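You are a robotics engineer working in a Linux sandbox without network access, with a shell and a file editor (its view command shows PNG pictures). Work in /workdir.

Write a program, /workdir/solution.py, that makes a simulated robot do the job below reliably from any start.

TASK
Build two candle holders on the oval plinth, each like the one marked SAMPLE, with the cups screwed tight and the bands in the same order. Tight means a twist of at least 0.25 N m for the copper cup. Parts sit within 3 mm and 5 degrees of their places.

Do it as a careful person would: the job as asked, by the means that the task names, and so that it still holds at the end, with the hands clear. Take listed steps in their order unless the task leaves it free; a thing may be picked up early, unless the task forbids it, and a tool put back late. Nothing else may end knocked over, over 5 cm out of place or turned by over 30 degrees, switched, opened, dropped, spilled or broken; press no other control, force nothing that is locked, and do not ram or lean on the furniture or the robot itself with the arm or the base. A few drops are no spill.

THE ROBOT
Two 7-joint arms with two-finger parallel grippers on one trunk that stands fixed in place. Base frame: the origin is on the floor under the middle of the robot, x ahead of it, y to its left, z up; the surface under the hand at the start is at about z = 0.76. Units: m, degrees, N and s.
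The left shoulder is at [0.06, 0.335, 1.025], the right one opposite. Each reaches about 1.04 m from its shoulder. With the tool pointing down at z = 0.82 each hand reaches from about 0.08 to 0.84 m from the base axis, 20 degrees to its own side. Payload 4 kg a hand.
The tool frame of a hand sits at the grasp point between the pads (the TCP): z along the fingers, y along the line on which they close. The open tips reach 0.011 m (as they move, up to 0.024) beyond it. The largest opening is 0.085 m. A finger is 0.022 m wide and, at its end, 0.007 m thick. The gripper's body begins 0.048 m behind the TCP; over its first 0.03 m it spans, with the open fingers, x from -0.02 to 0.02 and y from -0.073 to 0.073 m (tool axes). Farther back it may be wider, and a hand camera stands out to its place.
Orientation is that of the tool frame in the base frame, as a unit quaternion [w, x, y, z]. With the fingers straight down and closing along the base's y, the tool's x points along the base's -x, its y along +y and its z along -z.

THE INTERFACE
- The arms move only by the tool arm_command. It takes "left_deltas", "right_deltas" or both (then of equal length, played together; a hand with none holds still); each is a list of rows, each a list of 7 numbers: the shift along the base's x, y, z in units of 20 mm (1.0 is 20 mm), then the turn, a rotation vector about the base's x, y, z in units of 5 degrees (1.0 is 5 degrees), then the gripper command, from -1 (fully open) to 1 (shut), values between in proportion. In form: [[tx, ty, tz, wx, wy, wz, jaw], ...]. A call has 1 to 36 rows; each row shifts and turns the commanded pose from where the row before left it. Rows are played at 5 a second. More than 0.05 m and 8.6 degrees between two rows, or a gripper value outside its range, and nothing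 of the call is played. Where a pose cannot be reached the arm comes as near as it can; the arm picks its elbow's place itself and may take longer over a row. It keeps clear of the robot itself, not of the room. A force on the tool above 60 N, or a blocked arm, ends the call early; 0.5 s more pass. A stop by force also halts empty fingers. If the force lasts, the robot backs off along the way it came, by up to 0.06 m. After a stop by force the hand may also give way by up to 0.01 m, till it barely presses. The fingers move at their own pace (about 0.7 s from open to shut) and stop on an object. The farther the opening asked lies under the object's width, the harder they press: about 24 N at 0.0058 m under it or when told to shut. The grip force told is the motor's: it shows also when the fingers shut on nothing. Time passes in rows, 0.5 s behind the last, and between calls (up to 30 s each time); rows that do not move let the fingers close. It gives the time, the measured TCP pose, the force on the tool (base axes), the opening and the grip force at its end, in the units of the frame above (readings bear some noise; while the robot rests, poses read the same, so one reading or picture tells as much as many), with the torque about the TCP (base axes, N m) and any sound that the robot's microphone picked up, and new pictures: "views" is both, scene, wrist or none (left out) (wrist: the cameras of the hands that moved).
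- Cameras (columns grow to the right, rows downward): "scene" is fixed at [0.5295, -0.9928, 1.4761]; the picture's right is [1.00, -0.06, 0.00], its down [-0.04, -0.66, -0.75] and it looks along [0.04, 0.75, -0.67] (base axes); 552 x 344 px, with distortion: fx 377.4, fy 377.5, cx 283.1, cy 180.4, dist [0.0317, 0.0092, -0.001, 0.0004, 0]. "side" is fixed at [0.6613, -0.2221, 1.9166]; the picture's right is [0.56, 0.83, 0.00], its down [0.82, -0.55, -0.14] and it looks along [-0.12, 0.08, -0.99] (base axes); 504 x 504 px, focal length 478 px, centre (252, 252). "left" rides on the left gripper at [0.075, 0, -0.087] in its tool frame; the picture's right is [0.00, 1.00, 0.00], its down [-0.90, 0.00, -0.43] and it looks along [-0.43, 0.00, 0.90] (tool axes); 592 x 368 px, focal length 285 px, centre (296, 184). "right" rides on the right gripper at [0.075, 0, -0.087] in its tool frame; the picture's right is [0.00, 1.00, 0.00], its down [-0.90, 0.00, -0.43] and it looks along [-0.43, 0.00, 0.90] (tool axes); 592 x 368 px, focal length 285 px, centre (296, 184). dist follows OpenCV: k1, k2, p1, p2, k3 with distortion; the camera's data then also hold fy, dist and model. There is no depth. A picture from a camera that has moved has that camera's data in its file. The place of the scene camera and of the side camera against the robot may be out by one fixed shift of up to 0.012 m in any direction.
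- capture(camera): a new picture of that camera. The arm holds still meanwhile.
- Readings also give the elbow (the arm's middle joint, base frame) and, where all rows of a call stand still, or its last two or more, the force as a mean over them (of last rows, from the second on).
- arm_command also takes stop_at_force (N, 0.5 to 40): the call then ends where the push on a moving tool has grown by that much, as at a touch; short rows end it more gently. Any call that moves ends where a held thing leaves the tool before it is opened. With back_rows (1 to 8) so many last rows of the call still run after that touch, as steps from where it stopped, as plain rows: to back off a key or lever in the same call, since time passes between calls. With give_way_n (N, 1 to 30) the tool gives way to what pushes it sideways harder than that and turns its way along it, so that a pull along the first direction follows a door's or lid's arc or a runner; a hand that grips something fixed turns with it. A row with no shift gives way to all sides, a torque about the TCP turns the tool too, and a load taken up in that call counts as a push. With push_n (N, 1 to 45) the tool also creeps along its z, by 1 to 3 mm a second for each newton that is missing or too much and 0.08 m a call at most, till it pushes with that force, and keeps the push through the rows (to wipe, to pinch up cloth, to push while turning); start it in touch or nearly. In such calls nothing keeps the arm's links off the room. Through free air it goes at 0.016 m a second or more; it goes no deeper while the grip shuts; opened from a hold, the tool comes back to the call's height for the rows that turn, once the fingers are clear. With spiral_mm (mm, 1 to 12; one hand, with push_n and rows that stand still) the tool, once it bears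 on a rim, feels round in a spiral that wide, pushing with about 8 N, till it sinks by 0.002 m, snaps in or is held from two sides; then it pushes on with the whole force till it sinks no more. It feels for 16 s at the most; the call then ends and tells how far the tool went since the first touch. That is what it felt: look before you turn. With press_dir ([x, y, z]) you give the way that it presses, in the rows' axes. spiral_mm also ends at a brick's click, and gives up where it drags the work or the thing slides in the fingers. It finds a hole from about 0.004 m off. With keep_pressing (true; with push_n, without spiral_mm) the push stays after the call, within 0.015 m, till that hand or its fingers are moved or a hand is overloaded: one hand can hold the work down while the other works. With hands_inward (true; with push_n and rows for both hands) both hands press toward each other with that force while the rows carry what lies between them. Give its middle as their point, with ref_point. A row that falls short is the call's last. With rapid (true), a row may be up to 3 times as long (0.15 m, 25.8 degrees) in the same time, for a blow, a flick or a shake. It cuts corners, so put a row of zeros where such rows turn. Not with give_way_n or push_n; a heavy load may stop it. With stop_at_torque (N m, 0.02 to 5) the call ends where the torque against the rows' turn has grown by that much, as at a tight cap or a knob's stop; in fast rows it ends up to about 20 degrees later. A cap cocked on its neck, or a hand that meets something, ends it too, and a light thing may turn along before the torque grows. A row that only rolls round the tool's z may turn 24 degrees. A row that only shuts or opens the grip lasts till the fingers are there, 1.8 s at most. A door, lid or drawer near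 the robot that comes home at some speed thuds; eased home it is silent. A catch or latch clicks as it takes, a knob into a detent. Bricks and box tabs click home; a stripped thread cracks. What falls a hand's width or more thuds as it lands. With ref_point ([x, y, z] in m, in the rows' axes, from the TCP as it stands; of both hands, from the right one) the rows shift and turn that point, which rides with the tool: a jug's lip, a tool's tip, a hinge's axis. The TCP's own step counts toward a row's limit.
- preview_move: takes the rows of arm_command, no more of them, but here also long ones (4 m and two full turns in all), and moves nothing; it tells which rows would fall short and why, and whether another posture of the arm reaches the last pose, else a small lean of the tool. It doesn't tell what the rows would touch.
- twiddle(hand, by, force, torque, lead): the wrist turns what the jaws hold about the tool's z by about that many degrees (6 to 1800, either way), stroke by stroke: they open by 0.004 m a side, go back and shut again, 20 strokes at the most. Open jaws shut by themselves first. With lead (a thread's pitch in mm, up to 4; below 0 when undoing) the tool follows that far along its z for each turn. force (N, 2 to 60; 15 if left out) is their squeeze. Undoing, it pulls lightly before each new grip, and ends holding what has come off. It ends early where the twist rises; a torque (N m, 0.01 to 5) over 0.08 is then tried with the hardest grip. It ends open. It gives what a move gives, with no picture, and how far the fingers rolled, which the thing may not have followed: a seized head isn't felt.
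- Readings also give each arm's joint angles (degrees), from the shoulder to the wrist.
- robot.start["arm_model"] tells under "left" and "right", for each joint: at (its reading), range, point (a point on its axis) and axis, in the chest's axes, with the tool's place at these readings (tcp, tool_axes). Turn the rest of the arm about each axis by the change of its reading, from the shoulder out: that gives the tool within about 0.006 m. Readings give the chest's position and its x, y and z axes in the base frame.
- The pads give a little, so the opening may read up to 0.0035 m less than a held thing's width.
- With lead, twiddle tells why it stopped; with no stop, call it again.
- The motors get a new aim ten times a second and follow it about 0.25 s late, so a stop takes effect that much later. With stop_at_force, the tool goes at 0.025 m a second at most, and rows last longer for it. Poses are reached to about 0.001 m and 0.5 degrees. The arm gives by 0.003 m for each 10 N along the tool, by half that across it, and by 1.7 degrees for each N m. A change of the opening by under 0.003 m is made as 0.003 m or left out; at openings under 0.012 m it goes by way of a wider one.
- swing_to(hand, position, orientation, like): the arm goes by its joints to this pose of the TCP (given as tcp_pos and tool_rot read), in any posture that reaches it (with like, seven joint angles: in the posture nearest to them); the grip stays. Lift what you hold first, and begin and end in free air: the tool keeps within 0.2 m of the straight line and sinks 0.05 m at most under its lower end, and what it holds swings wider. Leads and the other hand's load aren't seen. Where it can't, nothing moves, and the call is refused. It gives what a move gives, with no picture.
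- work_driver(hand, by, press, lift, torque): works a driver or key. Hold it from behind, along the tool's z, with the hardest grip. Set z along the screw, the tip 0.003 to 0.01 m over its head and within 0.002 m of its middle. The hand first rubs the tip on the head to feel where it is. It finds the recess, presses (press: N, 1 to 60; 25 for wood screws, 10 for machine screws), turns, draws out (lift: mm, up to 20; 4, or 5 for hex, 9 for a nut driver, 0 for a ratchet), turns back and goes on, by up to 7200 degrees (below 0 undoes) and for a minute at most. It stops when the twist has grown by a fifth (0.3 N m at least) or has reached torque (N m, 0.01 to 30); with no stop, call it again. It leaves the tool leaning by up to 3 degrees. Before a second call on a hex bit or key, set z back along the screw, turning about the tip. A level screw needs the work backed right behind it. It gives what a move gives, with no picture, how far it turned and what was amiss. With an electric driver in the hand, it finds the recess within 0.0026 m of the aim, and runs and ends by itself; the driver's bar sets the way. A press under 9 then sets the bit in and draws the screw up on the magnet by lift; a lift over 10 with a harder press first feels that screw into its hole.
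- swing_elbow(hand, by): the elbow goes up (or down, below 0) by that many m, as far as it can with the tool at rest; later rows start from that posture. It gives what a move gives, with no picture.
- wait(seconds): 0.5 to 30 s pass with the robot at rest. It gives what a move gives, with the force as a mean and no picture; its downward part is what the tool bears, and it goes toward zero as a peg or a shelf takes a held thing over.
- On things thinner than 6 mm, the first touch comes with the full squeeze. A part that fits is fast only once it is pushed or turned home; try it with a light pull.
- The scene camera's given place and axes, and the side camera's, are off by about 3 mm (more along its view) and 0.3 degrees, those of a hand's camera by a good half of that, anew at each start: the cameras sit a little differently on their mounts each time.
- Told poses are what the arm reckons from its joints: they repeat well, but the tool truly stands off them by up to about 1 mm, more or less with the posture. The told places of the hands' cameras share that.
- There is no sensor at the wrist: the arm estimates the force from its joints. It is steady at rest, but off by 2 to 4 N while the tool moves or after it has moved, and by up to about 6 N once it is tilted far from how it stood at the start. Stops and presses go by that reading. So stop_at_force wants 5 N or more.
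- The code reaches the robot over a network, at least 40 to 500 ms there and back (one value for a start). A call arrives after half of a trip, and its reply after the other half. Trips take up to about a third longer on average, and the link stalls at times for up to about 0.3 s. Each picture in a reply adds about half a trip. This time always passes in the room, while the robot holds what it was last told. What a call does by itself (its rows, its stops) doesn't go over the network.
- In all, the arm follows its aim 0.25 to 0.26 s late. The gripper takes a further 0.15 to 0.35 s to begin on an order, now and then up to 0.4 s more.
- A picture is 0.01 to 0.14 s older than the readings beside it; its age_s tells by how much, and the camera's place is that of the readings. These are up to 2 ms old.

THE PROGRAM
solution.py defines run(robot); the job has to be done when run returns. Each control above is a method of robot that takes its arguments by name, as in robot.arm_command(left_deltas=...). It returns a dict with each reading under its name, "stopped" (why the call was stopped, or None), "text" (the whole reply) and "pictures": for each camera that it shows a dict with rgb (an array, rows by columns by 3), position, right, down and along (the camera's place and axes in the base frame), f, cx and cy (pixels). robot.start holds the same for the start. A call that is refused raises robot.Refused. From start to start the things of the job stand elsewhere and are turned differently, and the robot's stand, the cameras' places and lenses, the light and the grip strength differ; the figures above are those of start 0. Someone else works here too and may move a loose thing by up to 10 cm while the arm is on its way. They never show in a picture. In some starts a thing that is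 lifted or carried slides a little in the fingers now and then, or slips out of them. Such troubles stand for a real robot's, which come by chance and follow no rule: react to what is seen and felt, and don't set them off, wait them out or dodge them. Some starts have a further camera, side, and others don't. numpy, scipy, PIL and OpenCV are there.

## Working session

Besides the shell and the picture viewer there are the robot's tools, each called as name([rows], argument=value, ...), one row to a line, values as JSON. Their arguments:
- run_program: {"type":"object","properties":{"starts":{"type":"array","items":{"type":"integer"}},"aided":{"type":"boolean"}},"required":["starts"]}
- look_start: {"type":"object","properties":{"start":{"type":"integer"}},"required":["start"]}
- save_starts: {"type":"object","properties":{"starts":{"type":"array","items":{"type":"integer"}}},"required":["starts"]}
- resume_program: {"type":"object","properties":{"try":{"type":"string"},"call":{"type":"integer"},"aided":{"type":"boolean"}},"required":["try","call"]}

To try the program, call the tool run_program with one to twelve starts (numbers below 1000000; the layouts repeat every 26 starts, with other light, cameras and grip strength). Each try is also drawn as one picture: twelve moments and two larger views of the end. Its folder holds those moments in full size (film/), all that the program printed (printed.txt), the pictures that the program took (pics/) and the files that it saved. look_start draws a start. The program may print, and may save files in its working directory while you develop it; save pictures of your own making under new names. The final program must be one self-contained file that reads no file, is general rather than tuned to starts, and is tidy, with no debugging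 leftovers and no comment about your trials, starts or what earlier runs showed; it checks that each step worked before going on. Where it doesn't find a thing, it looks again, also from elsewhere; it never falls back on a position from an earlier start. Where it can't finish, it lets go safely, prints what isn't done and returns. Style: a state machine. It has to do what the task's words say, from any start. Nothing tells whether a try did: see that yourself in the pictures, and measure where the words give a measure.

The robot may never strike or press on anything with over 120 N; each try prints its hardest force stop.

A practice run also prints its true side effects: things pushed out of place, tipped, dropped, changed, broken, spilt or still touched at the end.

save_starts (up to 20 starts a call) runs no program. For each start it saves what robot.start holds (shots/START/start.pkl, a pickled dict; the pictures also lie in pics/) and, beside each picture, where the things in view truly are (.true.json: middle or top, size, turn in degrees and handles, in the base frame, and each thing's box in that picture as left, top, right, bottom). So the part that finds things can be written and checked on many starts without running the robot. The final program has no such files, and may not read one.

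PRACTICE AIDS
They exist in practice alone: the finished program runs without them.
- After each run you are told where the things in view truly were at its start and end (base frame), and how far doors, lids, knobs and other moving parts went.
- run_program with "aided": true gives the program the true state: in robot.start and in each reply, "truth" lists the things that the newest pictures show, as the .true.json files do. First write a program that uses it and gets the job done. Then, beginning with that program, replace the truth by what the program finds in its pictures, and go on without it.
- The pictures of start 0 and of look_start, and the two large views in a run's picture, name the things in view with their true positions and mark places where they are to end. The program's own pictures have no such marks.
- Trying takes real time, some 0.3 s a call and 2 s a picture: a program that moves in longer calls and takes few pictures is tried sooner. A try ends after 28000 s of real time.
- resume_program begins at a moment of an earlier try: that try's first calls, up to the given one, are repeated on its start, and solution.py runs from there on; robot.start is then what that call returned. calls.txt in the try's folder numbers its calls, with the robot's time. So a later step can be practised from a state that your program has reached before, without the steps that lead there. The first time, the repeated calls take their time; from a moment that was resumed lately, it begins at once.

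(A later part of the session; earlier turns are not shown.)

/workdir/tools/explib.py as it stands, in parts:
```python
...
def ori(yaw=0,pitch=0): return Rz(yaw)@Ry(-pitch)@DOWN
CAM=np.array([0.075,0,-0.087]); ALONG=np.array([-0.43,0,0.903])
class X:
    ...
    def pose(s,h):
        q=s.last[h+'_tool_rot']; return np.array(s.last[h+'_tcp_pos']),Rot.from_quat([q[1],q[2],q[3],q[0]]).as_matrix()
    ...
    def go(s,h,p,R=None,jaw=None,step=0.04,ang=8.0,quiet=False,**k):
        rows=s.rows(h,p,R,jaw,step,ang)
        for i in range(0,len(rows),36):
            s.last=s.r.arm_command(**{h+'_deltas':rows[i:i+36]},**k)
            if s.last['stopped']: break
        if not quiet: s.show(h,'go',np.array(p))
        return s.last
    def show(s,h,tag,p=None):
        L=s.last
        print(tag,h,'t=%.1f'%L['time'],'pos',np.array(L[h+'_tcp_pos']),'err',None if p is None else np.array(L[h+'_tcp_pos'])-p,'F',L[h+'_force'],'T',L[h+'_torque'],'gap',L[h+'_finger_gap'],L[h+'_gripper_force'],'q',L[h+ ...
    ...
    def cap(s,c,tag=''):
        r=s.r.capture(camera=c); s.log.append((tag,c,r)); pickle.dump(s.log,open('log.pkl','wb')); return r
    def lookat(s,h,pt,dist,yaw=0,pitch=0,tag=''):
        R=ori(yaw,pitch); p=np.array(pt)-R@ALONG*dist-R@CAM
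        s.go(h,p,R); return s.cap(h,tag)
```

```bash
cd /workdir; ls runs/004_start0 runs/004_start0/pics; cut -c1-260 runs/004_start0/printed.txt; head -5 runs/004_start0/calls.txt | cut -c1-300; cat > tools/grid.py <<'E'
import sys,cv2,numpy as np
# grid.py out cols scale files...
out,cols,sc=sys.argv[1],int(sys.argv[2]),float(sys.argv[3])
ims=[]
for f in sys.argv[4:]:
    crop=None
    if '@' in f: f,c=f.split('@'); crop=[int(v) for v in c.split(',')]
    i=cv2.imread(f)
    if crop: i=i[crop[1]:crop[3],crop[0]:crop[2]]
    i=cv2.resize(i,None,fx=sc,fy=sc,interpolation=cv2.INTER_CUBIC if sc>1 else cv2.INTER_AREA)
    cv2.putText(i,f.split('/')[-1][:-4],(3,14),0,0.45,(0,255,255),1)
    ims.append(i)
H=max(i.shape[0] for i in ims);W=max(i.shape[1] for i in ims)
ims=[cv2.copyMakeBorder(i,0,H-i.shape[0],0,W-i.shape[1],0) for i in ims]
while len(ims)%cols: ims.append(ims[0]*0)
cv2.imwrite(out,np.vstack([np.hstack(ims[i:i+cols]) for i in range(0,len(ims),cols)]))
E
```

```text
runs/004_start0:
calls.txt
film
film.png
log.pkl
pics
printed.txt
solution.py

runs/004_start0/pics:
000_left.json
000_left.png
000_right.json
000_right.png
000_scene.json
000_scene.png
000_side.json
000_side.png
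003_right.json
003_right.png
005_right.json
005_right.png
008_right.json
008_right.png
010_right.json
010_right.png
012_right.json
012_right.png
015_right.json
015_right.png
017_right.json
017_right.png
020_right.json
020_right.png
022_right.json
022_right.png
025_left.json
025_left.png
027_left.json
027_left.png
029_left.json
029_left.png
[{'name': 'oval plinth', 'centre': [0.658, -0.176, 0.794], 'size': [0.198, 0.086, 0.067], 'yaw': 90.0, 'tilt': 0, 'foot_top_z': [0.76, 0.827]}, {'name': 'domed foot', 'centre': [0.6, 0.228, 0.77], 'size': [0.057, 0.057, 0.02], 'yaw': -3.0, 'tilt': 0, 'foot_top
go right t=1.0 pos [ 0.5496 -0.2496  1.0597] err [-0.0004  0.0004 -0.0003] F [-0.7, -1.0, 0.7] T [0.1, 0.07, -0.13] gap 0.085 0.1 q [-21.0, 37.2, -60.6, 68.9, 31.7, 90.5, 146.7]  
go right t=2.6 pos [ 0.6629 -0.2499  1.0099] err [0.     0.0001 0.0004] F [-1.1, -0.4, 0.9] T [0.13, -0.05, 0.11] gap 0.085 0.0 q [-23.1, 31.1, -51.4, 95.4, 56.3, 40.7, 126.5]  
taken
dict_keys(['stopped', 'text', 'taken', 'truth', 'pictures'])
[{'name': 'oval plinth', 'centre': [0.658, -0.176, 0.794], 'size': [0.198, 0.086, 0.067], 'yaw': 90.0, 'tilt': 0, 'foot_top_z': [0.76, 0.827]}, {'name': 'domed foot', 'centre': [0.6, 0.228, 0.77], 'size': [0.057, 0.057, 0.02], 'yaw': -3.0, 'tilt': 0, 'foot_top
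go right t=4.2 pos [ 0.7379 -0.2501  0.9251] err [ 0.0007 -0.0001  0.    ] F [-3.4, -0.6, -0.3] T [0.16, -0.05, 0.22] gap 0.085 0.1 q [-8.5, 39.3, -28.5, 99.0, 96.6, 22.7, 85.7]  
[{'name': 'oval plinth', 'centre': [0.658, -0.176, 0.794], 'size': [0.198, 0.086, 0.067], 'yaw': 90.0, 'tilt': 0, 'foot_top_z': [0.76, 0.827]}, {'name': 'domed foot', 'centre': [0.6, 0.228, 0.77], 'size': [0.057, 0.057, 0.02], 'yaw': -3.0, 'tilt': 0, 'foot_top
go right t=6.7 pos [ 0.6158 -0.1763  0.8844] err [ 0.0001 -0.0003  0.0002] F [0.2, -1.0, 0.4] T [0.27, 0.1, 0.04] gap 0.085 0.1 q [-10.4, 43.3, -48.3, 94.9, 57.4, 47.4, 117.6]  
go right t=9.0 pos [ 0.6596 -0.2304  0.8661] err [-0.0003 -0.0004 -0.0004] F [0.2, -0.3, 0.8] T [0.09, 0.23, -0.25] gap 0.085 0.1 q [-12.0, 60.1, -54.6, 62.4, 46.4, 77.7, 144.6]  
go right t=11.6 pos [ 0.5798 -0.0872  0.8196] err [ 0.0013 -0.0002  0.0011] F [-0.4, -0.9, 2.6] T [0.13, 0.0, 0.0] gap 0.085 0.1 q [0.7, 59.7, -52.6, 74.6, 47.6, 68.2, 123.4]  
go right t=14.0 pos [ 0.5336 -0.0867  0.8367] err [-0.0003  0.0003 -0.0007] F [-0.6, -2.4, 2.0] T [0.43, 0.23, 0.14] gap 0.085 0.1 q [12.6, 39.5, -33.5, 109.0, 71.7, 37.1, 83.9]  
go right t=16.2 pos [ 0.5774 -0.3447  0.8186] err [-0.0001  0.0003  0.0001] F [0.8, -0.2, 1.0] T [0.23, 0.3, 0.05] gap 0.085 0.0 q [-28.9, 52.9, -49.1, 88.2, 43.7, 59.4, 148.4]  
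go right t=17.9 pos [ 0.6795 -0.4647  0.9006] err [-0.0009  0.0003 -0.0011] F [-0.1, 0.2, 1.4] T [-0.09, -0.03, -0.17] gap 0.085 0.2 q [-28.8, 59.5, -49.2, 50.9, 41.1, 83.6, 172.4]  
[{'name': 'oval plinth', 'centre': [0.658, -0.176, 0.794], 'size': [0.198, 0.086, 0.067], 'yaw': 90.0, 'tilt': 0, 'foot_top_z': [0.76, 0.827]}, {'name': 'domed foot', 'centre': [0.6, 0.228, 0.77], 'size': [0.057, 0.057, 0.02], 'yaw': -3.0, 'tilt': 0, 'foot_top
go right t=20.7 pos [ 0.6564 -0.4292  0.8885] err [-0.0002 -0.0006  0.0003] F [0.1, -1.1, 0.9] T [0.22, 0.18, 0.03] gap 0.085 0.2 q [-22.4, 42.3, -32.6, 85.9, 46.9, 50.0, 110.8]  
go left t=23.8 pos [0.6448 0.1344 0.965 ] err [-0.0757  0.0164  0.0431] F [1.4, -2.2, 0.7] T [0.17, -0.02, -0.06] gap 0.085 0.0 q [15.8, 66.8, -6.5, 9.9, 1.2, 117.5, 161.5]  
go left t=26.8 pos [0.6142 0.1182 0.8996] err [-0.0007  0.0002 -0.0006] F [2.5, -2.1, 0.6] T [0.36, 0.33, 0.12] gap 0.085 0.1 q [38.2, 31.5, 12.9, 106.1, 38.3, 15.2, 116.3]  
go left t=28.4 pos [0.5722 0.039  0.8635] err [ 0.      0.     -0.0003] F [1.0, -1.8, 0.2] T [0.34, -0.01, -0.03] gap 0.085 0.0 q [38.1, 36.8, 1.3, 97.1, 30.5, 29.0, 117.9]  
1 1.0 s arm_command
2 2.6 s arm_command
3 2.7 s capture
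4 4.2 s arm_command
5 4.3 s capture
```

```bash
cd /workdir; P=runs/004_start0/pics; python3 tools/grid.py view/a.png 3 1.1 $P/003_right.png $P/005_right.png $P/008_right.png $P/010_right.png $P/012_right.png $P/015_right.png $P/017_right.png $P/020_right.png $P/022_right.png $P/025_left.png $P/027_left.png $P/029_left.png
```

```text
(no output)
```

View /workdir/view/a.png

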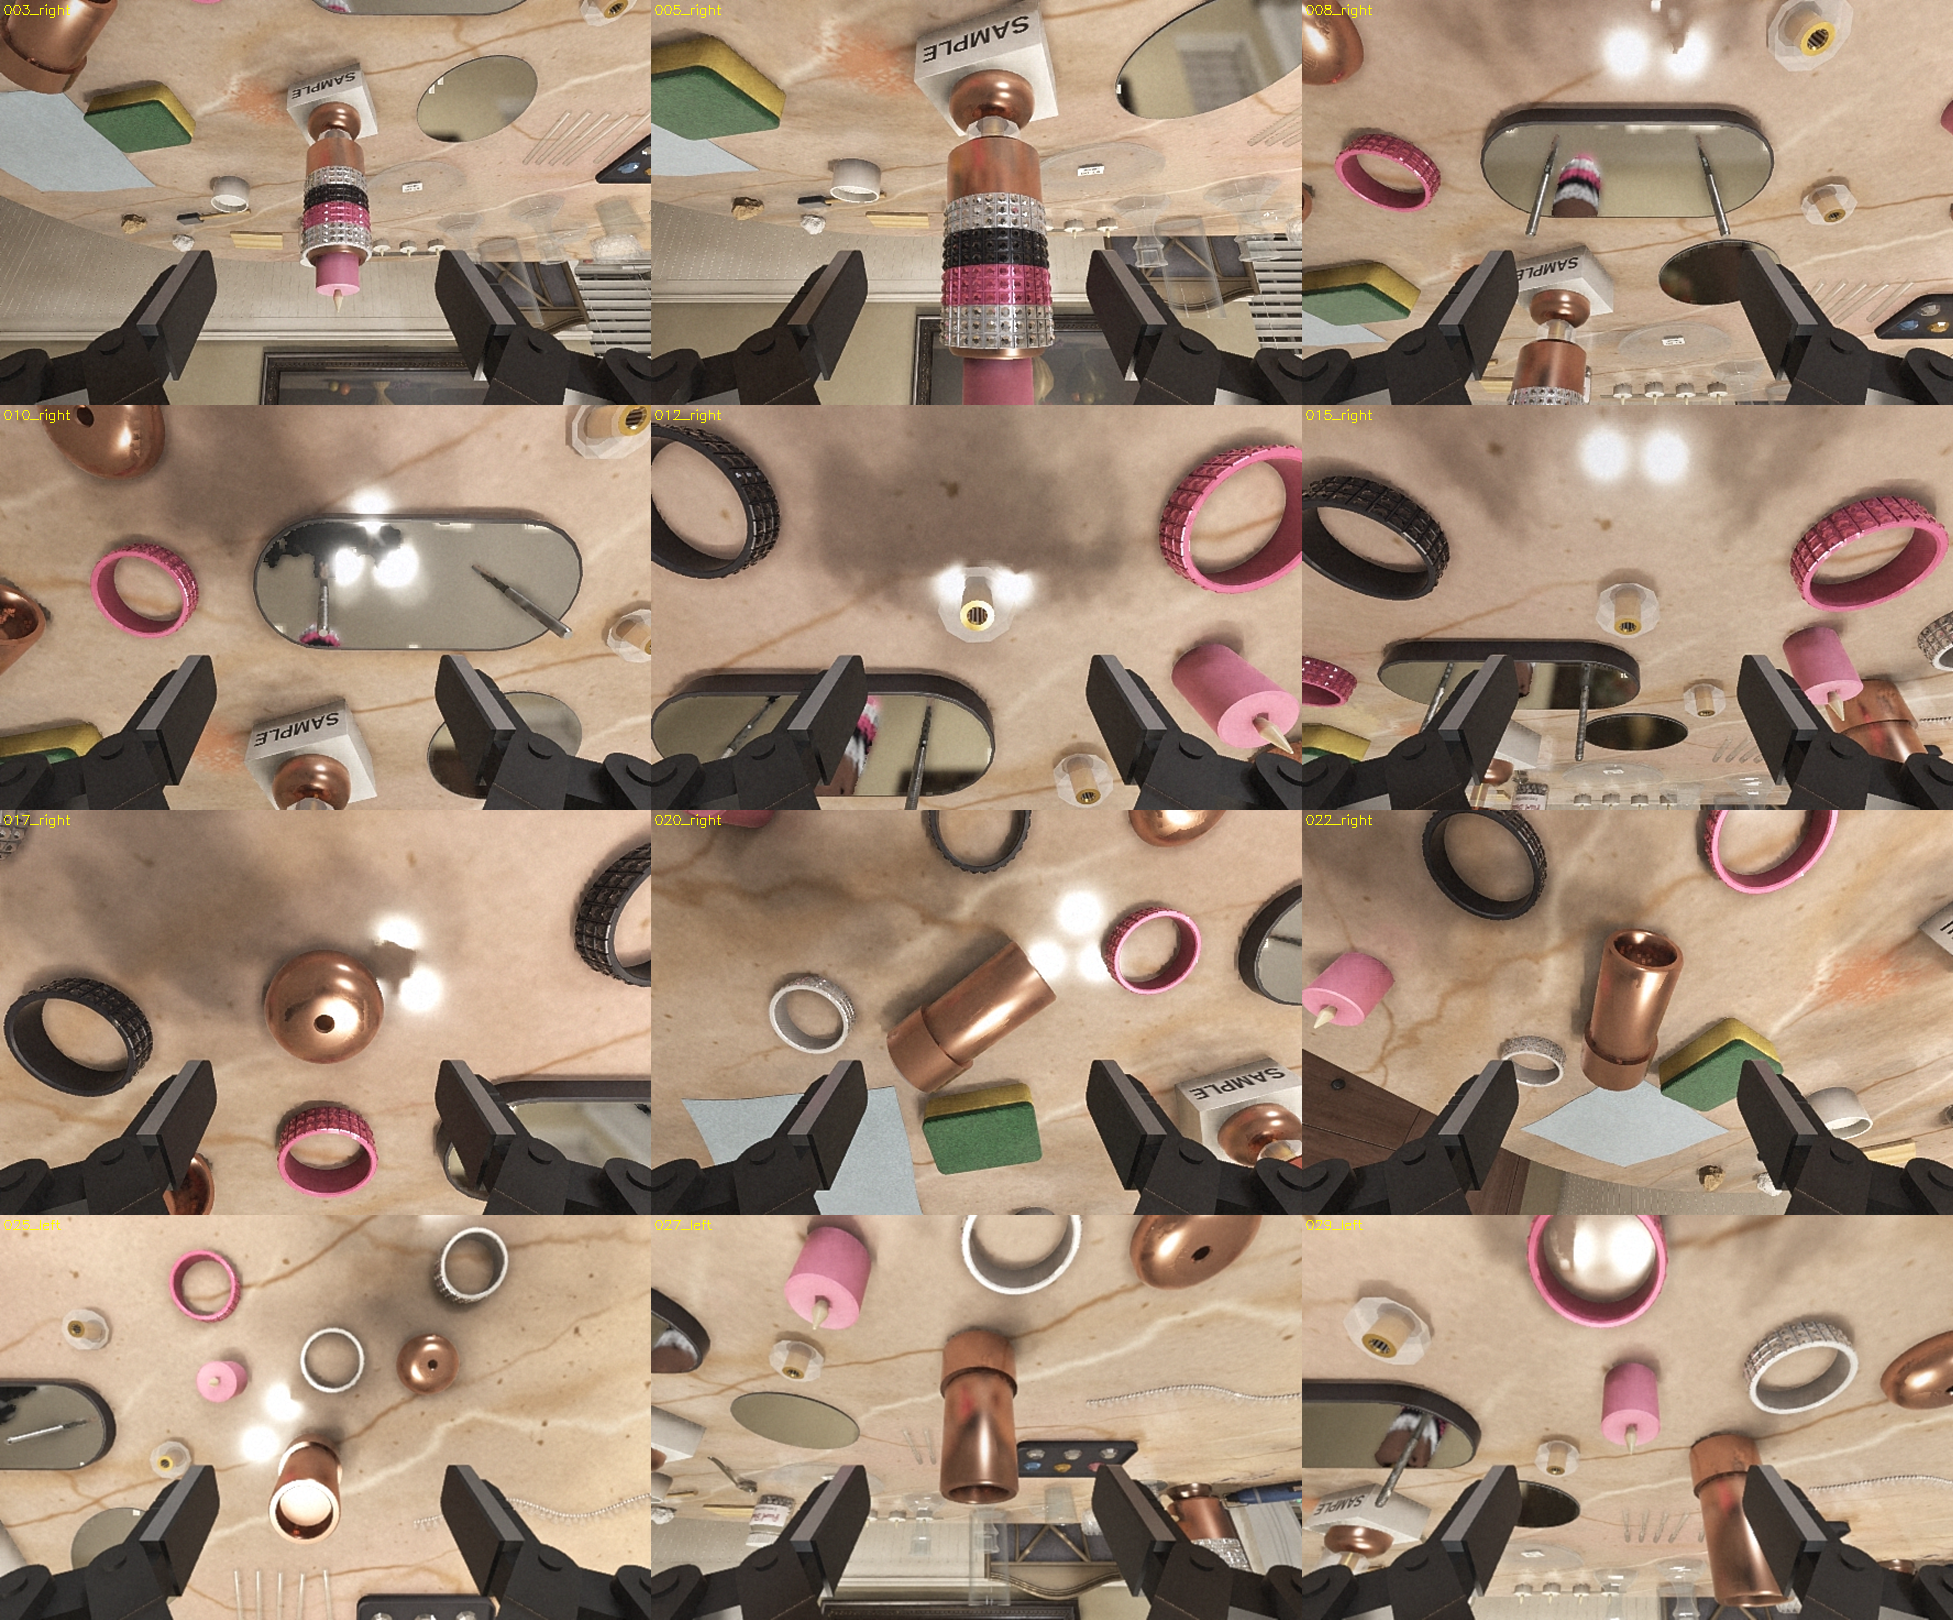

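```bash
cd /workdir
P=runs/004_start0/pics; python3 tools/grid.py view/a.png 3 3 $P/005_right.png@215,30,415,368 $P/027_left.png@200,0,400,300 $P/008_right.png@150,70,350,368; python3 tools/grid.py view/b.png 4 4 $P/012_right.png@240,130,360,250 $P/015_right.png@240,130,360,250 $P/017_right.png@235,120,355,240 $P/025_left.png@220,190,340,310
```

```text
(no output)
```

View /workdir/view/a.png

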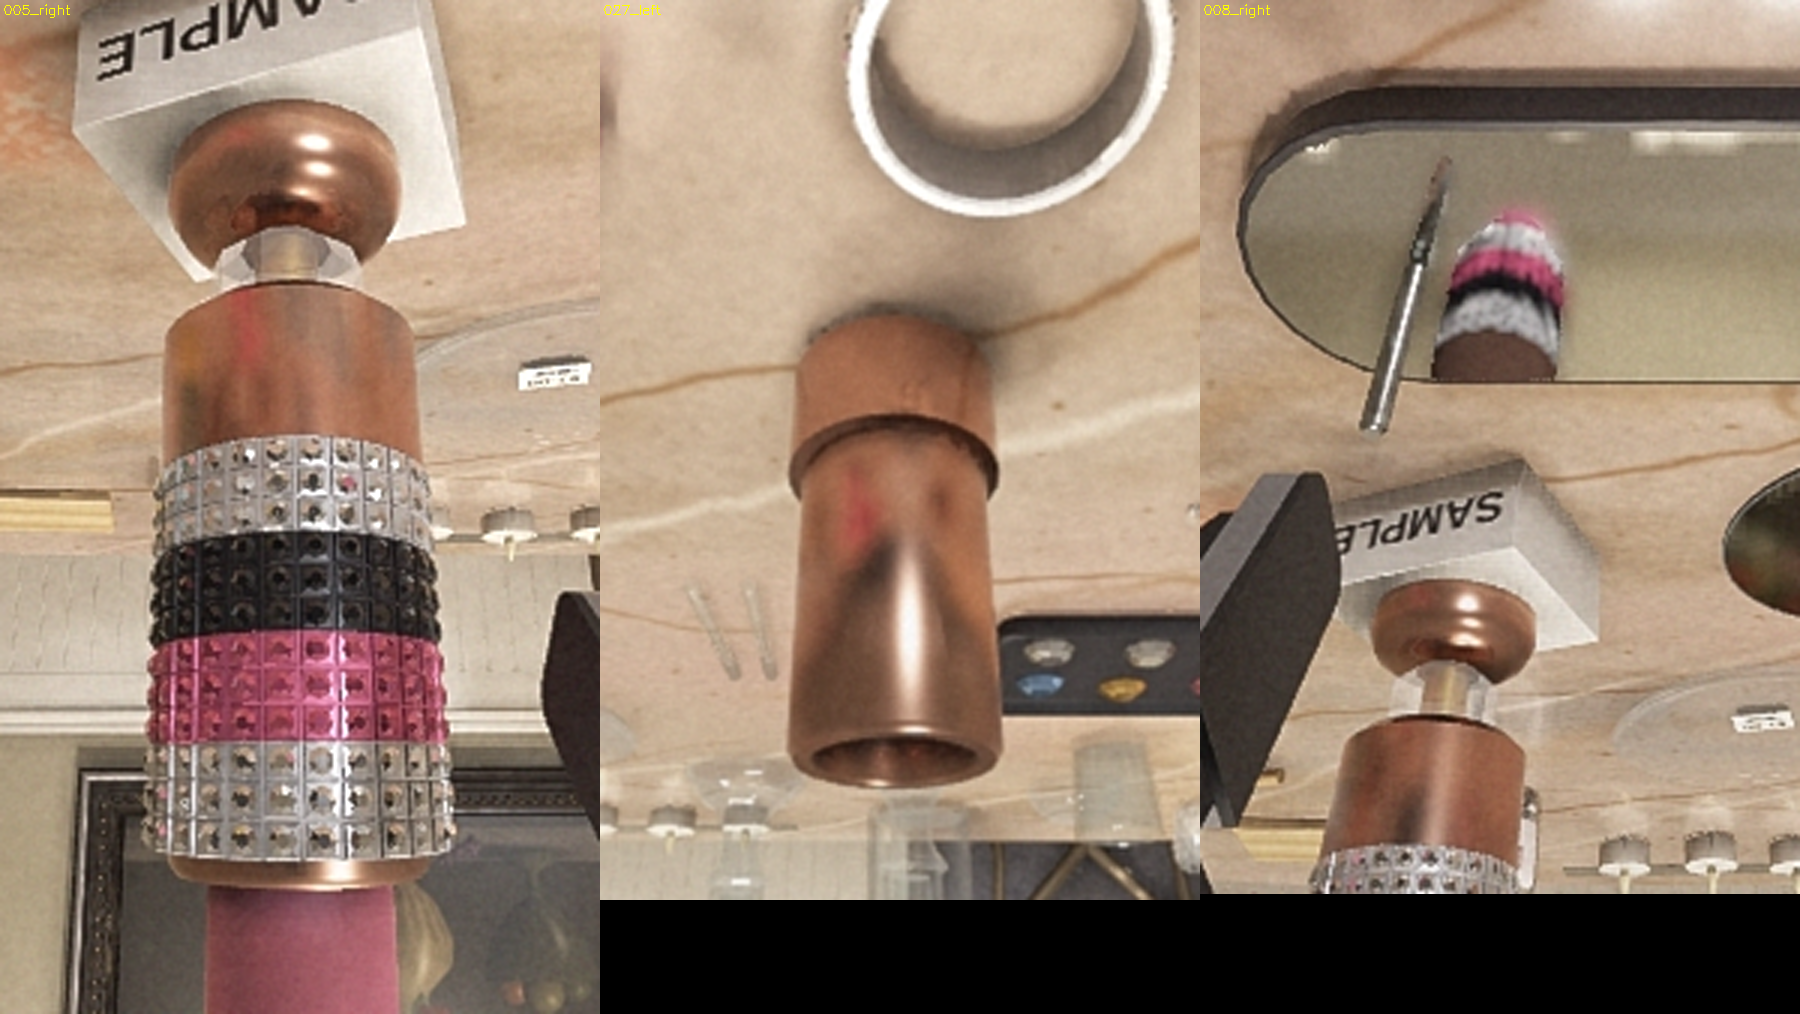

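View /workdir/view/b.png

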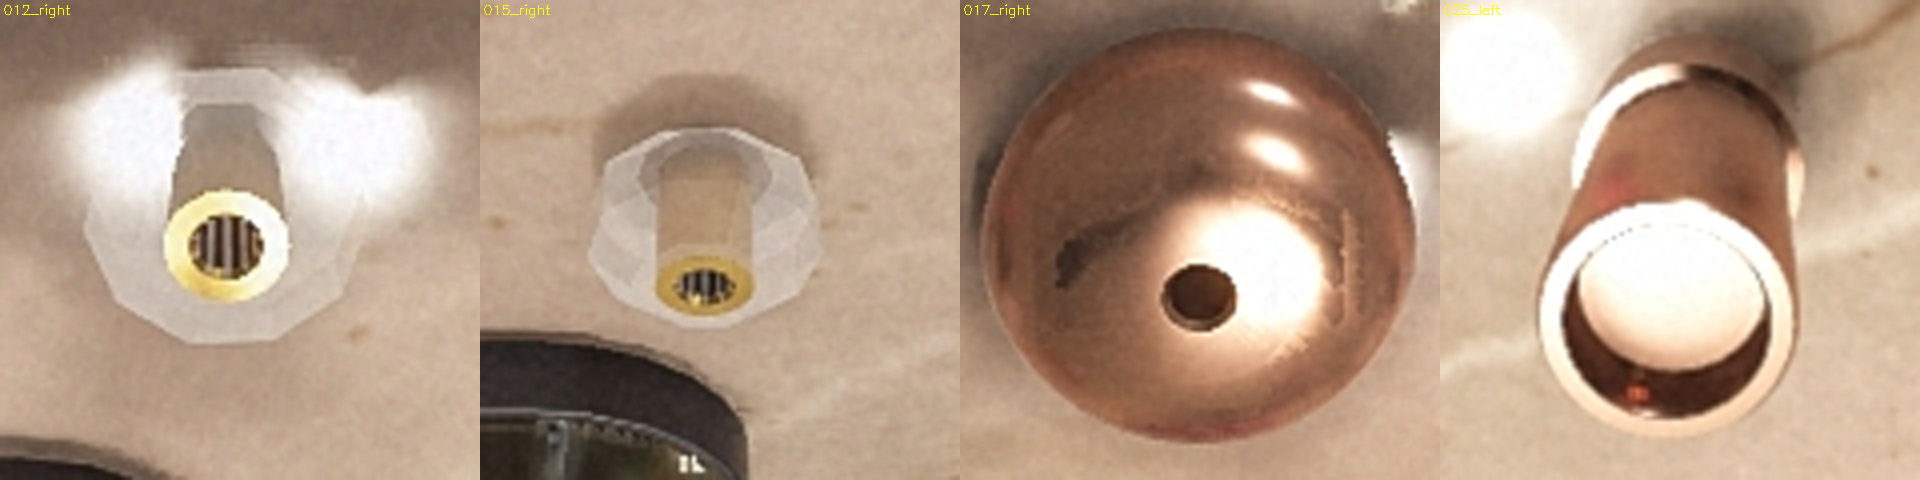

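```bash
cd /workdir; cat > tools/camchk.py <<'E'
import pickle,numpy as np,cv2
from scipy.spatial.transform import Rotation as Rot
np.set_printoptions(precision=4,suppress=True,linewidth=200)
ims=[]
for s in range(0,10):
    st=pickle.load(open(f'shots/{s}/start.pkl','rb'))
    for h in ('left','right'):
        p=st['pictures'][h]; q=st[h+'_tool_rot']; R=Rot.from_quat(q[1:]+q[:1]).as_matrix()
        print(s,h,R.T@(p['position']-st[h+'_tcp_pos']),R.T@p['right'],R.T@p['along'])
    r=st['pictures']['right']['rgb']
    ims.append(np.hstack([r[215:368,110:210],r[215:368,382:482]]))
o=np.vstack([np.hstack(ims[:5]),np.hstack(ims[5:])])
cv2.imwrite('view/a.png',cv2.resize(o,None,fx=1.8,fy=1.8,interpolation=cv2.INTER_CUBIC)[:,:,::-1])
E
python3 tools/camchk.py
```

```text
0 left [ 0.0746 -0.0001 -0.0874] [ 0.0003  1.     -0.0007] [-0.4306  0.0008  0.9026]
0 right [ 0.076  -0.0005 -0.087 ] [ 0.0008  1.     -0.0022] [-0.4298  0.0023  0.903 ]
1 left [ 0.0749  0.0003 -0.0877] [-0.0005  1.      0.0006] [-0.43   -0.0007  0.9028]
1 right [ 0.0755 -0.0009 -0.087 ] [-0.0013  1.     -0.0004] [-0.43   -0.0002  0.9028]
2 left [ 0.075  -0.0005 -0.0877] [-0.0027  1.      0.0005] [-0.4303 -0.0017  0.9027]
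2 right [ 0.0752  0.0013 -0.0868] [-0.003   1.      0.0019] [-0.4298 -0.003   0.903 ]
3 left [ 0.0751  0.0001 -0.0881] [ 0.0004  1.     -0.001 ] [-0.4304  0.001   0.9027]
3 right [ 0.0756 -0.0013 -0.0867] [ 0.      1.     -0.0013] [-0.4309  0.0011  0.9024]
4 left [ 0.0749  0.0004 -0.0879] [0.0011 1.     0.0002] [-0.4307  0.0003  0.9025]
4 right [ 0.0752 -0.0011 -0.0869] [ 0.0022  1.     -0.0011] [-0.4308  0.0019  0.9024]
5 left [ 0.0747 -0.0005 -0.0878] [-0.0008  1.      0.001 ] [-0.4305 -0.0012  0.9026]
5 right [ 0.076   0.0005 -0.087 ] [-0.0003  1.      0.0015] [-0.4302 -0.0015  0.9027]
6 left [ 0.0749  0.0001 -0.0876] [0.0003 1.     0.0016] [-0.4325 -0.0013  0.9016]
6 right [ 0.0757 -0.0009 -0.0869] [0.0003 1.     0.0007] [-0.4312 -0.0005  0.9023]
7 left [ 0.0755  0.0004 -0.0877] [-0.0008  1.     -0.0003] [-0.4313 -0.0001  0.9021]
7 right [ 0.0742 -0.0003 -0.087 ] [ 0.0015  1.     -0.0001] [-0.4317  0.0007  0.902 ]
8 left [ 0.0757  0.0003 -0.0879] [-0.0008  1.      0.0012] [-0.4304 -0.0014  0.9026]
8 right [ 0.0745 -0.0013 -0.0869] [ 0.      1.     -0.0004] [-0.4301  0.0005  0.9028]
9 left [ 0.075   0.0004 -0.0881] [0.0002 1.     0.0001] [-0.4305  0.      0.9026]
9 right [ 0.0749 -0.0013 -0.0872] [ 0.0017  1.     -0.0003] [-0.4295  0.0011  0.9031]
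```

View /workdir/view/a.png

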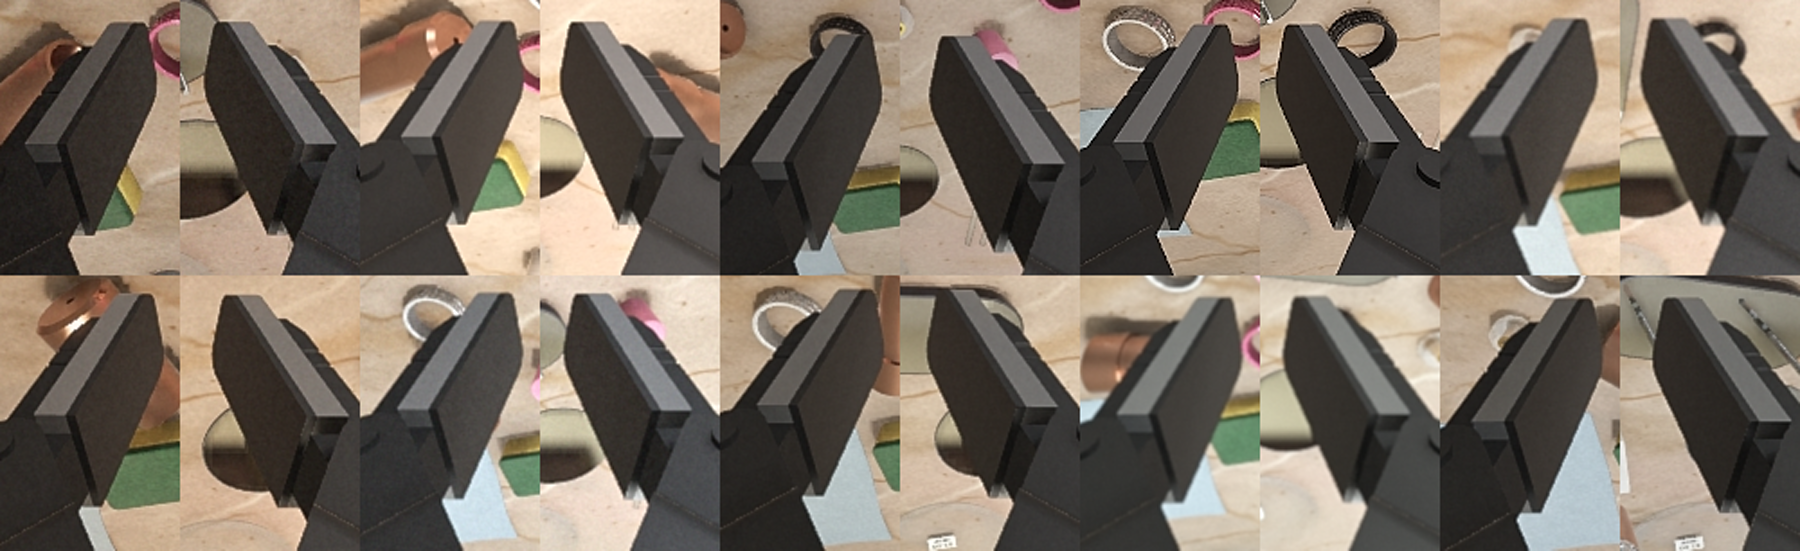

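```bash
cd /workdir; python3 - <<'E'
import pickle,numpy as np
np.set_printoptions(precision=4,suppress=True,linewidth=200)
L=pickle.load(open('runs/004_start0/log.pkl','rb'))
import re
pos=[np.array([float(v) for v in re.search(r'pos \[(.*?)\]',l).group(1).split()]) for l in open('runs/004_start0/printed.txt') if l.startswith('go')][1:]
for (tag,c,r),p in zip(L,pos):
    P=r['pictures'][c]
    C=np.array([P['right'],P['down'],P['along']]).T
    a=np.radians(25.5)
    M=np.array([[0,1,0],[-np.cos(a),0,-np.sin(a)],[-np.sin(a),0,np.cos(a)]]).T
    R=C@M.T
    print(tag,c,R.T@(P['position']-p),P['age_s'],r['taken'] if not isinstance(r['taken'],dict) else '')
E
```

```text
sample right [ 0.0757 -0.0009 -0.0873] 0.11 
sample right [ 0.0759 -0.0002 -0.0879] 0.089 
plinth right [ 0.0759  0.     -0.0874] 0.117 
plinth right [ 0.076  -0.0003 -0.0872] 0.102 
bead right [ 0.0763  0.0004 -0.0867] 0.106 
bead right [ 0.076   0.0009 -0.0875] 0.107 
foot right [ 0.0762 -0.0008 -0.0866] 0.09 
cup right [ 0.076  -0.0003 -0.0874] 0.095 
cup right [ 0.0758 -0.0004 -0.0874] 0.088 
cuptop left [ 0.0751 -0.     -0.0876] 0.113 
cupside left [ 0.0745  0.     -0.0873] 0.112 
candle left [ 0.0745  0.     -0.0878] 0.087 
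```

```bash
cd /workdir; cat > exp2.py <<'E'
def run(robot):
    x=X(robot)
    h='right'
    def still(h,n=3,views='wrist'):
        x.last=robot.arm_command(**{h+'_deltas':[[0]*6+[x.jaw[h]]]*n},views=views); x.show(h,'still')
        p,R=x.pose(h)
        if h in x.last['pictures']:
            P=x.last['pictures'][h]; print('   cam',R.T@(P['position']-p),R.T@P['right'],R.T@P['along'])
            x.log.append(('still',h,x.last))
    for yaw in (0,-45,-90,-135,-180):
        R=ori(yaw); p=np.array([0.62,-0.176,0.77])-R@ALONG*0.26-R@CAM
        x.go(h,p,R); still(h)
    still(h)
    print(x.last['text'])
    x.go(h,[0.55,-0.1,1.0],ori(-90)); x.go(h,[0.55,-0.1,1.0],ori(0))
    # left camera looks at right hand
    x.go('left',[0.5,0.25,1.1],ori(0))
    x.lookat('left',[0.55,-0.1,1.12],0.42,-90,60,'hand')
    x.go(h,[0.55,-0.1,1.0],ori(-90),jaw=-0.3); x.cap('left','hand')
    x.go(h,[0.55,-0.1,1.0],ori(-180),jaw=-1); x.cap('left','hand')
    pickle.dump(x.log,open('log.pkl','wb'))
E
cat tools/explib.py exp2.py > solution.py
```

```text
(no output)
```

run_program(starts=[0])

```text
start 0: the program ran to its end; ended at 34 s after 20 calls; force stops 0; side effects: none; picture: runs/005_start0/film.png
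truly, at the start (base frame, m): oval plinth middle [0.658, -0.176, 0.794], turned 90.0 degrees; domed foot middle [0.6, 0.228, 0.77], turned -3.0 degrees; crystal bead middle [0.692, -0.021, 0.771], turned -7.0 degrees; silver rhinestone band middle [0.515, 0.26, 0.769], turned 67.0 degrees; black rhinestone band middle [0.522, -0.204, 0.769], turned 113.0 degrees; pink rhinestone band middle [0.531, 0.025, 0.769], turned 43.0 degrees; silver rhinestone band middle [0.596, 0.138, 0.769], turned -122.0 degrees; pink flameless candle middle [0.614, 0.039, 0.788], turned -99.0 degrees; domed foot middle [0.567, -0.345, 0.77], turned -148.0 degrees; crystal bead middle [0.568, -0.087, 0.771], turned -71.0 degrees; silver rhinestone band middle [0.71, -0.591, 0.769], turned -47.0 degrees; black rhinestone band middle [0.581, -0.463, 0.769], turned 122.0 degrees; pink rhinestone band middle [0.661, -0.343, 0.769], turned -109.0 degrees; silver rhinestone band middle [0.474, -0.485, 0.769], turned -144.0 degrees; pink flameless candle middle [0.567, -0.603, 0.788], turned -50.0 degrees; copper cup middle [0.695, 0.118, 0.816], turned -68.0 degrees
truly, at the end (base frame, m): oval plinth middle [0.658, -0.176, 0.794], turned 90.0 degrees; domed foot middle [0.6, 0.228, 0.77], turned -3.0 degrees; crystal bead middle [0.692, -0.021, 0.771], turned -7.0 degrees; silver rhinestone band middle [0.515, 0.26, 0.769], turned 67.0 degrees; black rhinestone band middle [0.522, -0.204, 0.769], turned 113.0 degrees; pink rhinestone band middle [0.531, 0.025, 0.769], turned 43.0 degrees; silver rhinestone band middle [0.596, 0.138, 0.769], turned -122.0 degrees; pink flameless candle middle [0.614, 0.039, 0.788], turned -99.0 degrees; domed foot middle [0.567, -0.345, 0.77], turned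 -148.0 degrees; crystal bead middle [0.568, -0.087, 0.771], turned -71.0 degrees; silver rhinestone band middle [0.71, -0.591, 0.769], turned -47.0 degrees; black rhinestone band middle [0.581, -0.463, 0.769], turned 122.0 degrees; pink rhinestone band middle [0.661, -0.343, 0.769], turned -109.0 degrees; silver rhinestone band middle [0.474, -0.485, 0.769], turned -144.0 degrees; pink flameless candle middle [0.567, -0.603, 0.788], turned -50.0 degrees; copper cup middle [0.695, 0.118, 0.816], turned -68.0 degrees
004 -0.0001] F [0.5, -0.3, 0.2] T [0.1, 0.09, -0.04] gap 0.085 0.1 q [9.9, 48.7, -10.5, 56.2, 8.1, 75.9, -19.4]  
still right t=14.9 pos [ 0.6567 -0.1762  0.9174] err None F [0.3, -0.1, 0.4] T [0.07, 0.08, -0.06] gap 0.085 0.2 q [10.0, 48.7, -10.5, 56.2, 8.2, 75.9, -19.3]  
   cam [ 0.0742  0.     -0.0869] [0.0007 1.     0.0008] [-0.4294 -0.0003  0.9031]
still right t=16.1 pos [ 0.6567 -0.1762  0.9174] err None F [0.4, -0.1, 0.3] T [0.06, 0.09, -0.05] gap 0.085 0.0 q [10.0, 48.7, -10.5, 56.2, 8.2, 75.9, -19.3]  
   cam [ 0.0742  0.     -0.0869] [0.0008 1.     0.0008] [-0.4293 -0.0003  0.9031]
time: 16.1
left_tcp_pos: [0.4224, 0.1819, 1.0963]
left_tool_rot: [0.0, 0.0, 1.0, 0.0]
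left_force: [0.1, -1.1, 1.0]
left_mean force: [0.06, -1.07, 1.1]
left_torque: [0.18, -0.11, -0.02]
left_finger_gap: 0.085
left_gripper_force: 0.0
left_joint angles: [-1.0, 12.9, -29.6, 84.4, 6.4, 84.3, 151.4]
left_elbow: [0.1511, 0.338, 1.436]
right_tcp_pos: [0.6567, -0.1762, 0.9174]
right_tool_rot: [0.001, 1.0, -0.003, -0.002]
right_force: [0.4, -0.1, 0.3]
right_mean force: [0.43, -0.18, 0.34]
right_torque: [0.06, 0.09, -0.05]
right_finger_gap: 0.085
right_gripper_force: 0.0
right_joint angles: [10.0, 48.7, -10.5, 56.2, 8.2, 75.9, -19.3]
right_elbow: [0.3711, -0.2809, 1.303]
right joints allow a turn about the tool's z of: [180.0, -220.0]
chest position: [-0.0001, 0.0, 1.025]
chest axes: [[1.0, 0.0, 0.0], [0.0, 1.0, 0.0], [0.0, 0.0, 1.0]]
go right t=19.2 pos [ 0.5499 -0.1009  0.9995] err [-0.0001 -0.0009 -0.0005] F [0.8, -0.2, 1.7] T [0.07, 0.22, 0.05] gap 0.085 0.0 q [7.5, 37.8, -34.1, 67.5, 20.2, 80.3, 51.1]  
go right t=22.2 pos [ 0.5501 -0.0997  1.0003] err [0.0001 0.0003 0.0003] F [1.3, -0.8, 1.6] T [0.18, 0.27, -0.24] gap 0.085 0.1 q [-0.6, 43.9, -55.2, 66.9, 34.6, 85.2, 131.3]  
go left t=23.4 pos [0.5006 0.2508 1.0999] err [ 0.0006  0.0008 -0.0001] F [1.8, -2.4, 0.2] T [0.24, 0.01, -0.13] gap 0.085 0.0 q [-7.3, 20.7, -26.4, 73.4, 8.9, 88.0, 162.1]  
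go left t=27.0 pos [0.5365 0.2148 1.157 ] err [-0.0135  0.0089 -0.0177] F [3.2, -1.6, 1.4] T [0.41, 0.45, -0.3] gap 0.085 0.0 q [-21.7, 86.0, -165.4, 82.3, 82.6, 117.5, 175.1]  
go right t=30.2 pos [ 0.5495 -0.1007  0.9998] err [-0.0005 -0.0007 -0.0002] F [-0.2, -1.3, 1.4] T [0.15, 0.18, -0.11] gap 0.0554 0.0 q [8.0, 37.7, -33.2, 67.4, 19.7, 80.4, 51.1]  
go right t=33.4 pos [ 0.5501 -0.0988  1.0003] err [0.0001 0.0012 0.0003] F [0.1, -0.3, -0.2] T [-0.02, 0.19, 0.05] gap 0.085 0.0 q [18.4, 34.8, -12.6, 67.3, 7.3, 78.8, -30.5]
```

```bash
cd /workdir; head -15 runs/005_start0/printed.txt | cut -c1-200; P=runs/005_start0/pics; ls $P/*png | tr '\n' ' '; python3 tools/grid.py view/a.png 3 1.1 $(ls $P/*left.png | tail -3)
```

```text
go right t=1.4 pos [ 0.5836 -0.176   0.9171] err [ 0.0004  0.     -0.0007] F [-1.9, -1.0, 2.1] T [0.22, -0.28, -0.17] gap 0.085 0.1 q [-9.6, 48.9, -53.4, 74.8, 38.9, 75.0, 136.2]  
still right t=2.6 pos [ 0.5831 -0.1764  0.9176] err None F [-1.6, -1.3, 1.6] T [0.21, -0.24, -0.14] gap 0.085 0.2 q [-9.8, 48.7, -53.5, 75.2, 38.9, 74.6, 136.1]  
   cam [ 0.0761 -0.0001 -0.0872] [ 0.0008  1.     -0.0005] [-0.4301  0.0008  0.9028]
go right t=4.5 pos [ 0.5945 -0.1493  0.9175] err [ 0.0005  0.0007 -0.0003] F [-1.0, 0.0, -0.1] T [0.1, -0.12, 0.15] gap 0.085 0.1 q [-1.6, 47.2, -42.0, 70.3, 30.8, 73.6, 95.4]  
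still right t=5.7 pos [ 0.5944 -0.1497  0.9178] err None F [-1.1, -0.1, -0.1] T [0.1, -0.11, 0.14] gap 0.085 0.1 q [-1.7, 47.2, -42.1, 70.5, 30.9, 73.5, 95.6]  
   cam [ 0.0757 -0.0008 -0.0874] [0.0012 1.     0.0002] [-0.4287  0.0004  0.9035]
go right t=7.5 pos [ 0.6199 -0.139   0.9175] err [-0.0001  0.0002 -0.0003] F [0.1, -0.5, 0.5] T [-0.06, 0.21, 0.11] gap 0.085 0.1 q [4.8, 47.8, -30.6, 63.5, 23.0, 74.3, 56.9]  
still right t=8.8 pos [ 0.6198 -0.139   0.9177] err None F [0.2, -0.6, 0.5] T [-0.05, 0.2, 0.1] gap 0.085 0.0 q [4.8, 47.8, -30.7, 63.6, 23.1, 74.2, 57.1]  
   cam [ 0.075  -0.0008 -0.0869] [0.0008 1.     0.0004] [-0.4293  0.      0.9032]
go right t=10.6 pos [ 0.6464 -0.1493  0.918 ] err [0.0004 0.0007 0.0002] F [-1.4, -1.0, 1.4] T [0.19, -0.02, -0.2] gap 0.085 0.0 q [8.1, 49.3, -21.1, 57.0, 16.1, 76.2, 18.7]  
still right t=11.8 pos [ 0.6465 -0.1496  0.9181] err None F [-1.4, -0.8, 1.6] T [0.16, -0.04, -0.21] gap 0.085 0.1 q [8.1, 49.3, -21.1, 57.1, 16.2, 76.1, 18.9]  
   cam [ 0.0743 -0.0005 -0.087 ] [0.0008 1.0001 0.0013] [-0.4291 -0.0008  0.9033]
go right t=13.7 pos [ 0.6569 -0.1764  0.9177] err [ 0.0001 -0.0004 -0.0001] F [0.5, -0.3, 0.2] T [0.1, 0.09, -0.04] gap 0.085 0.1 q [9.9, 48.7, -10.5, 56.2, 8.1, 75.9, -19.4]  
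still right t=14.9 pos [ 0.6567 -0.1762  0.9174] err None F [0.3, -0.1, 0.4] T [0.07, 0.08, -0.06] gap 0.085 0.2 q [10.0, 48.7, -10.5, 56.2, 8.2, 75.9, -19.3]  
   cam [ 0.0742  0.     -0.0869] [0.0007 1.     0.0008] [-0.4294 -0.0003  0.9031]
runs/005_start0/pics/000_left.png runs/005_start0/pics/000_right.png runs/005_start0/pics/000_scene.png runs/005_start0/pics/000_side.png runs/005_start0/pics/002_right.png runs/005_start0/pics/004_right.png runs/005_start0/pics/007_right.png runs/005_start0/pics/009_right.png runs/005_start0/pics/012_right.png runs/005_start0/pics/013_right.png runs/005_start0/pics/020_left.png runs/005_start0/pics/022_left.png runs/005_start0/pics/025_left.png 
```

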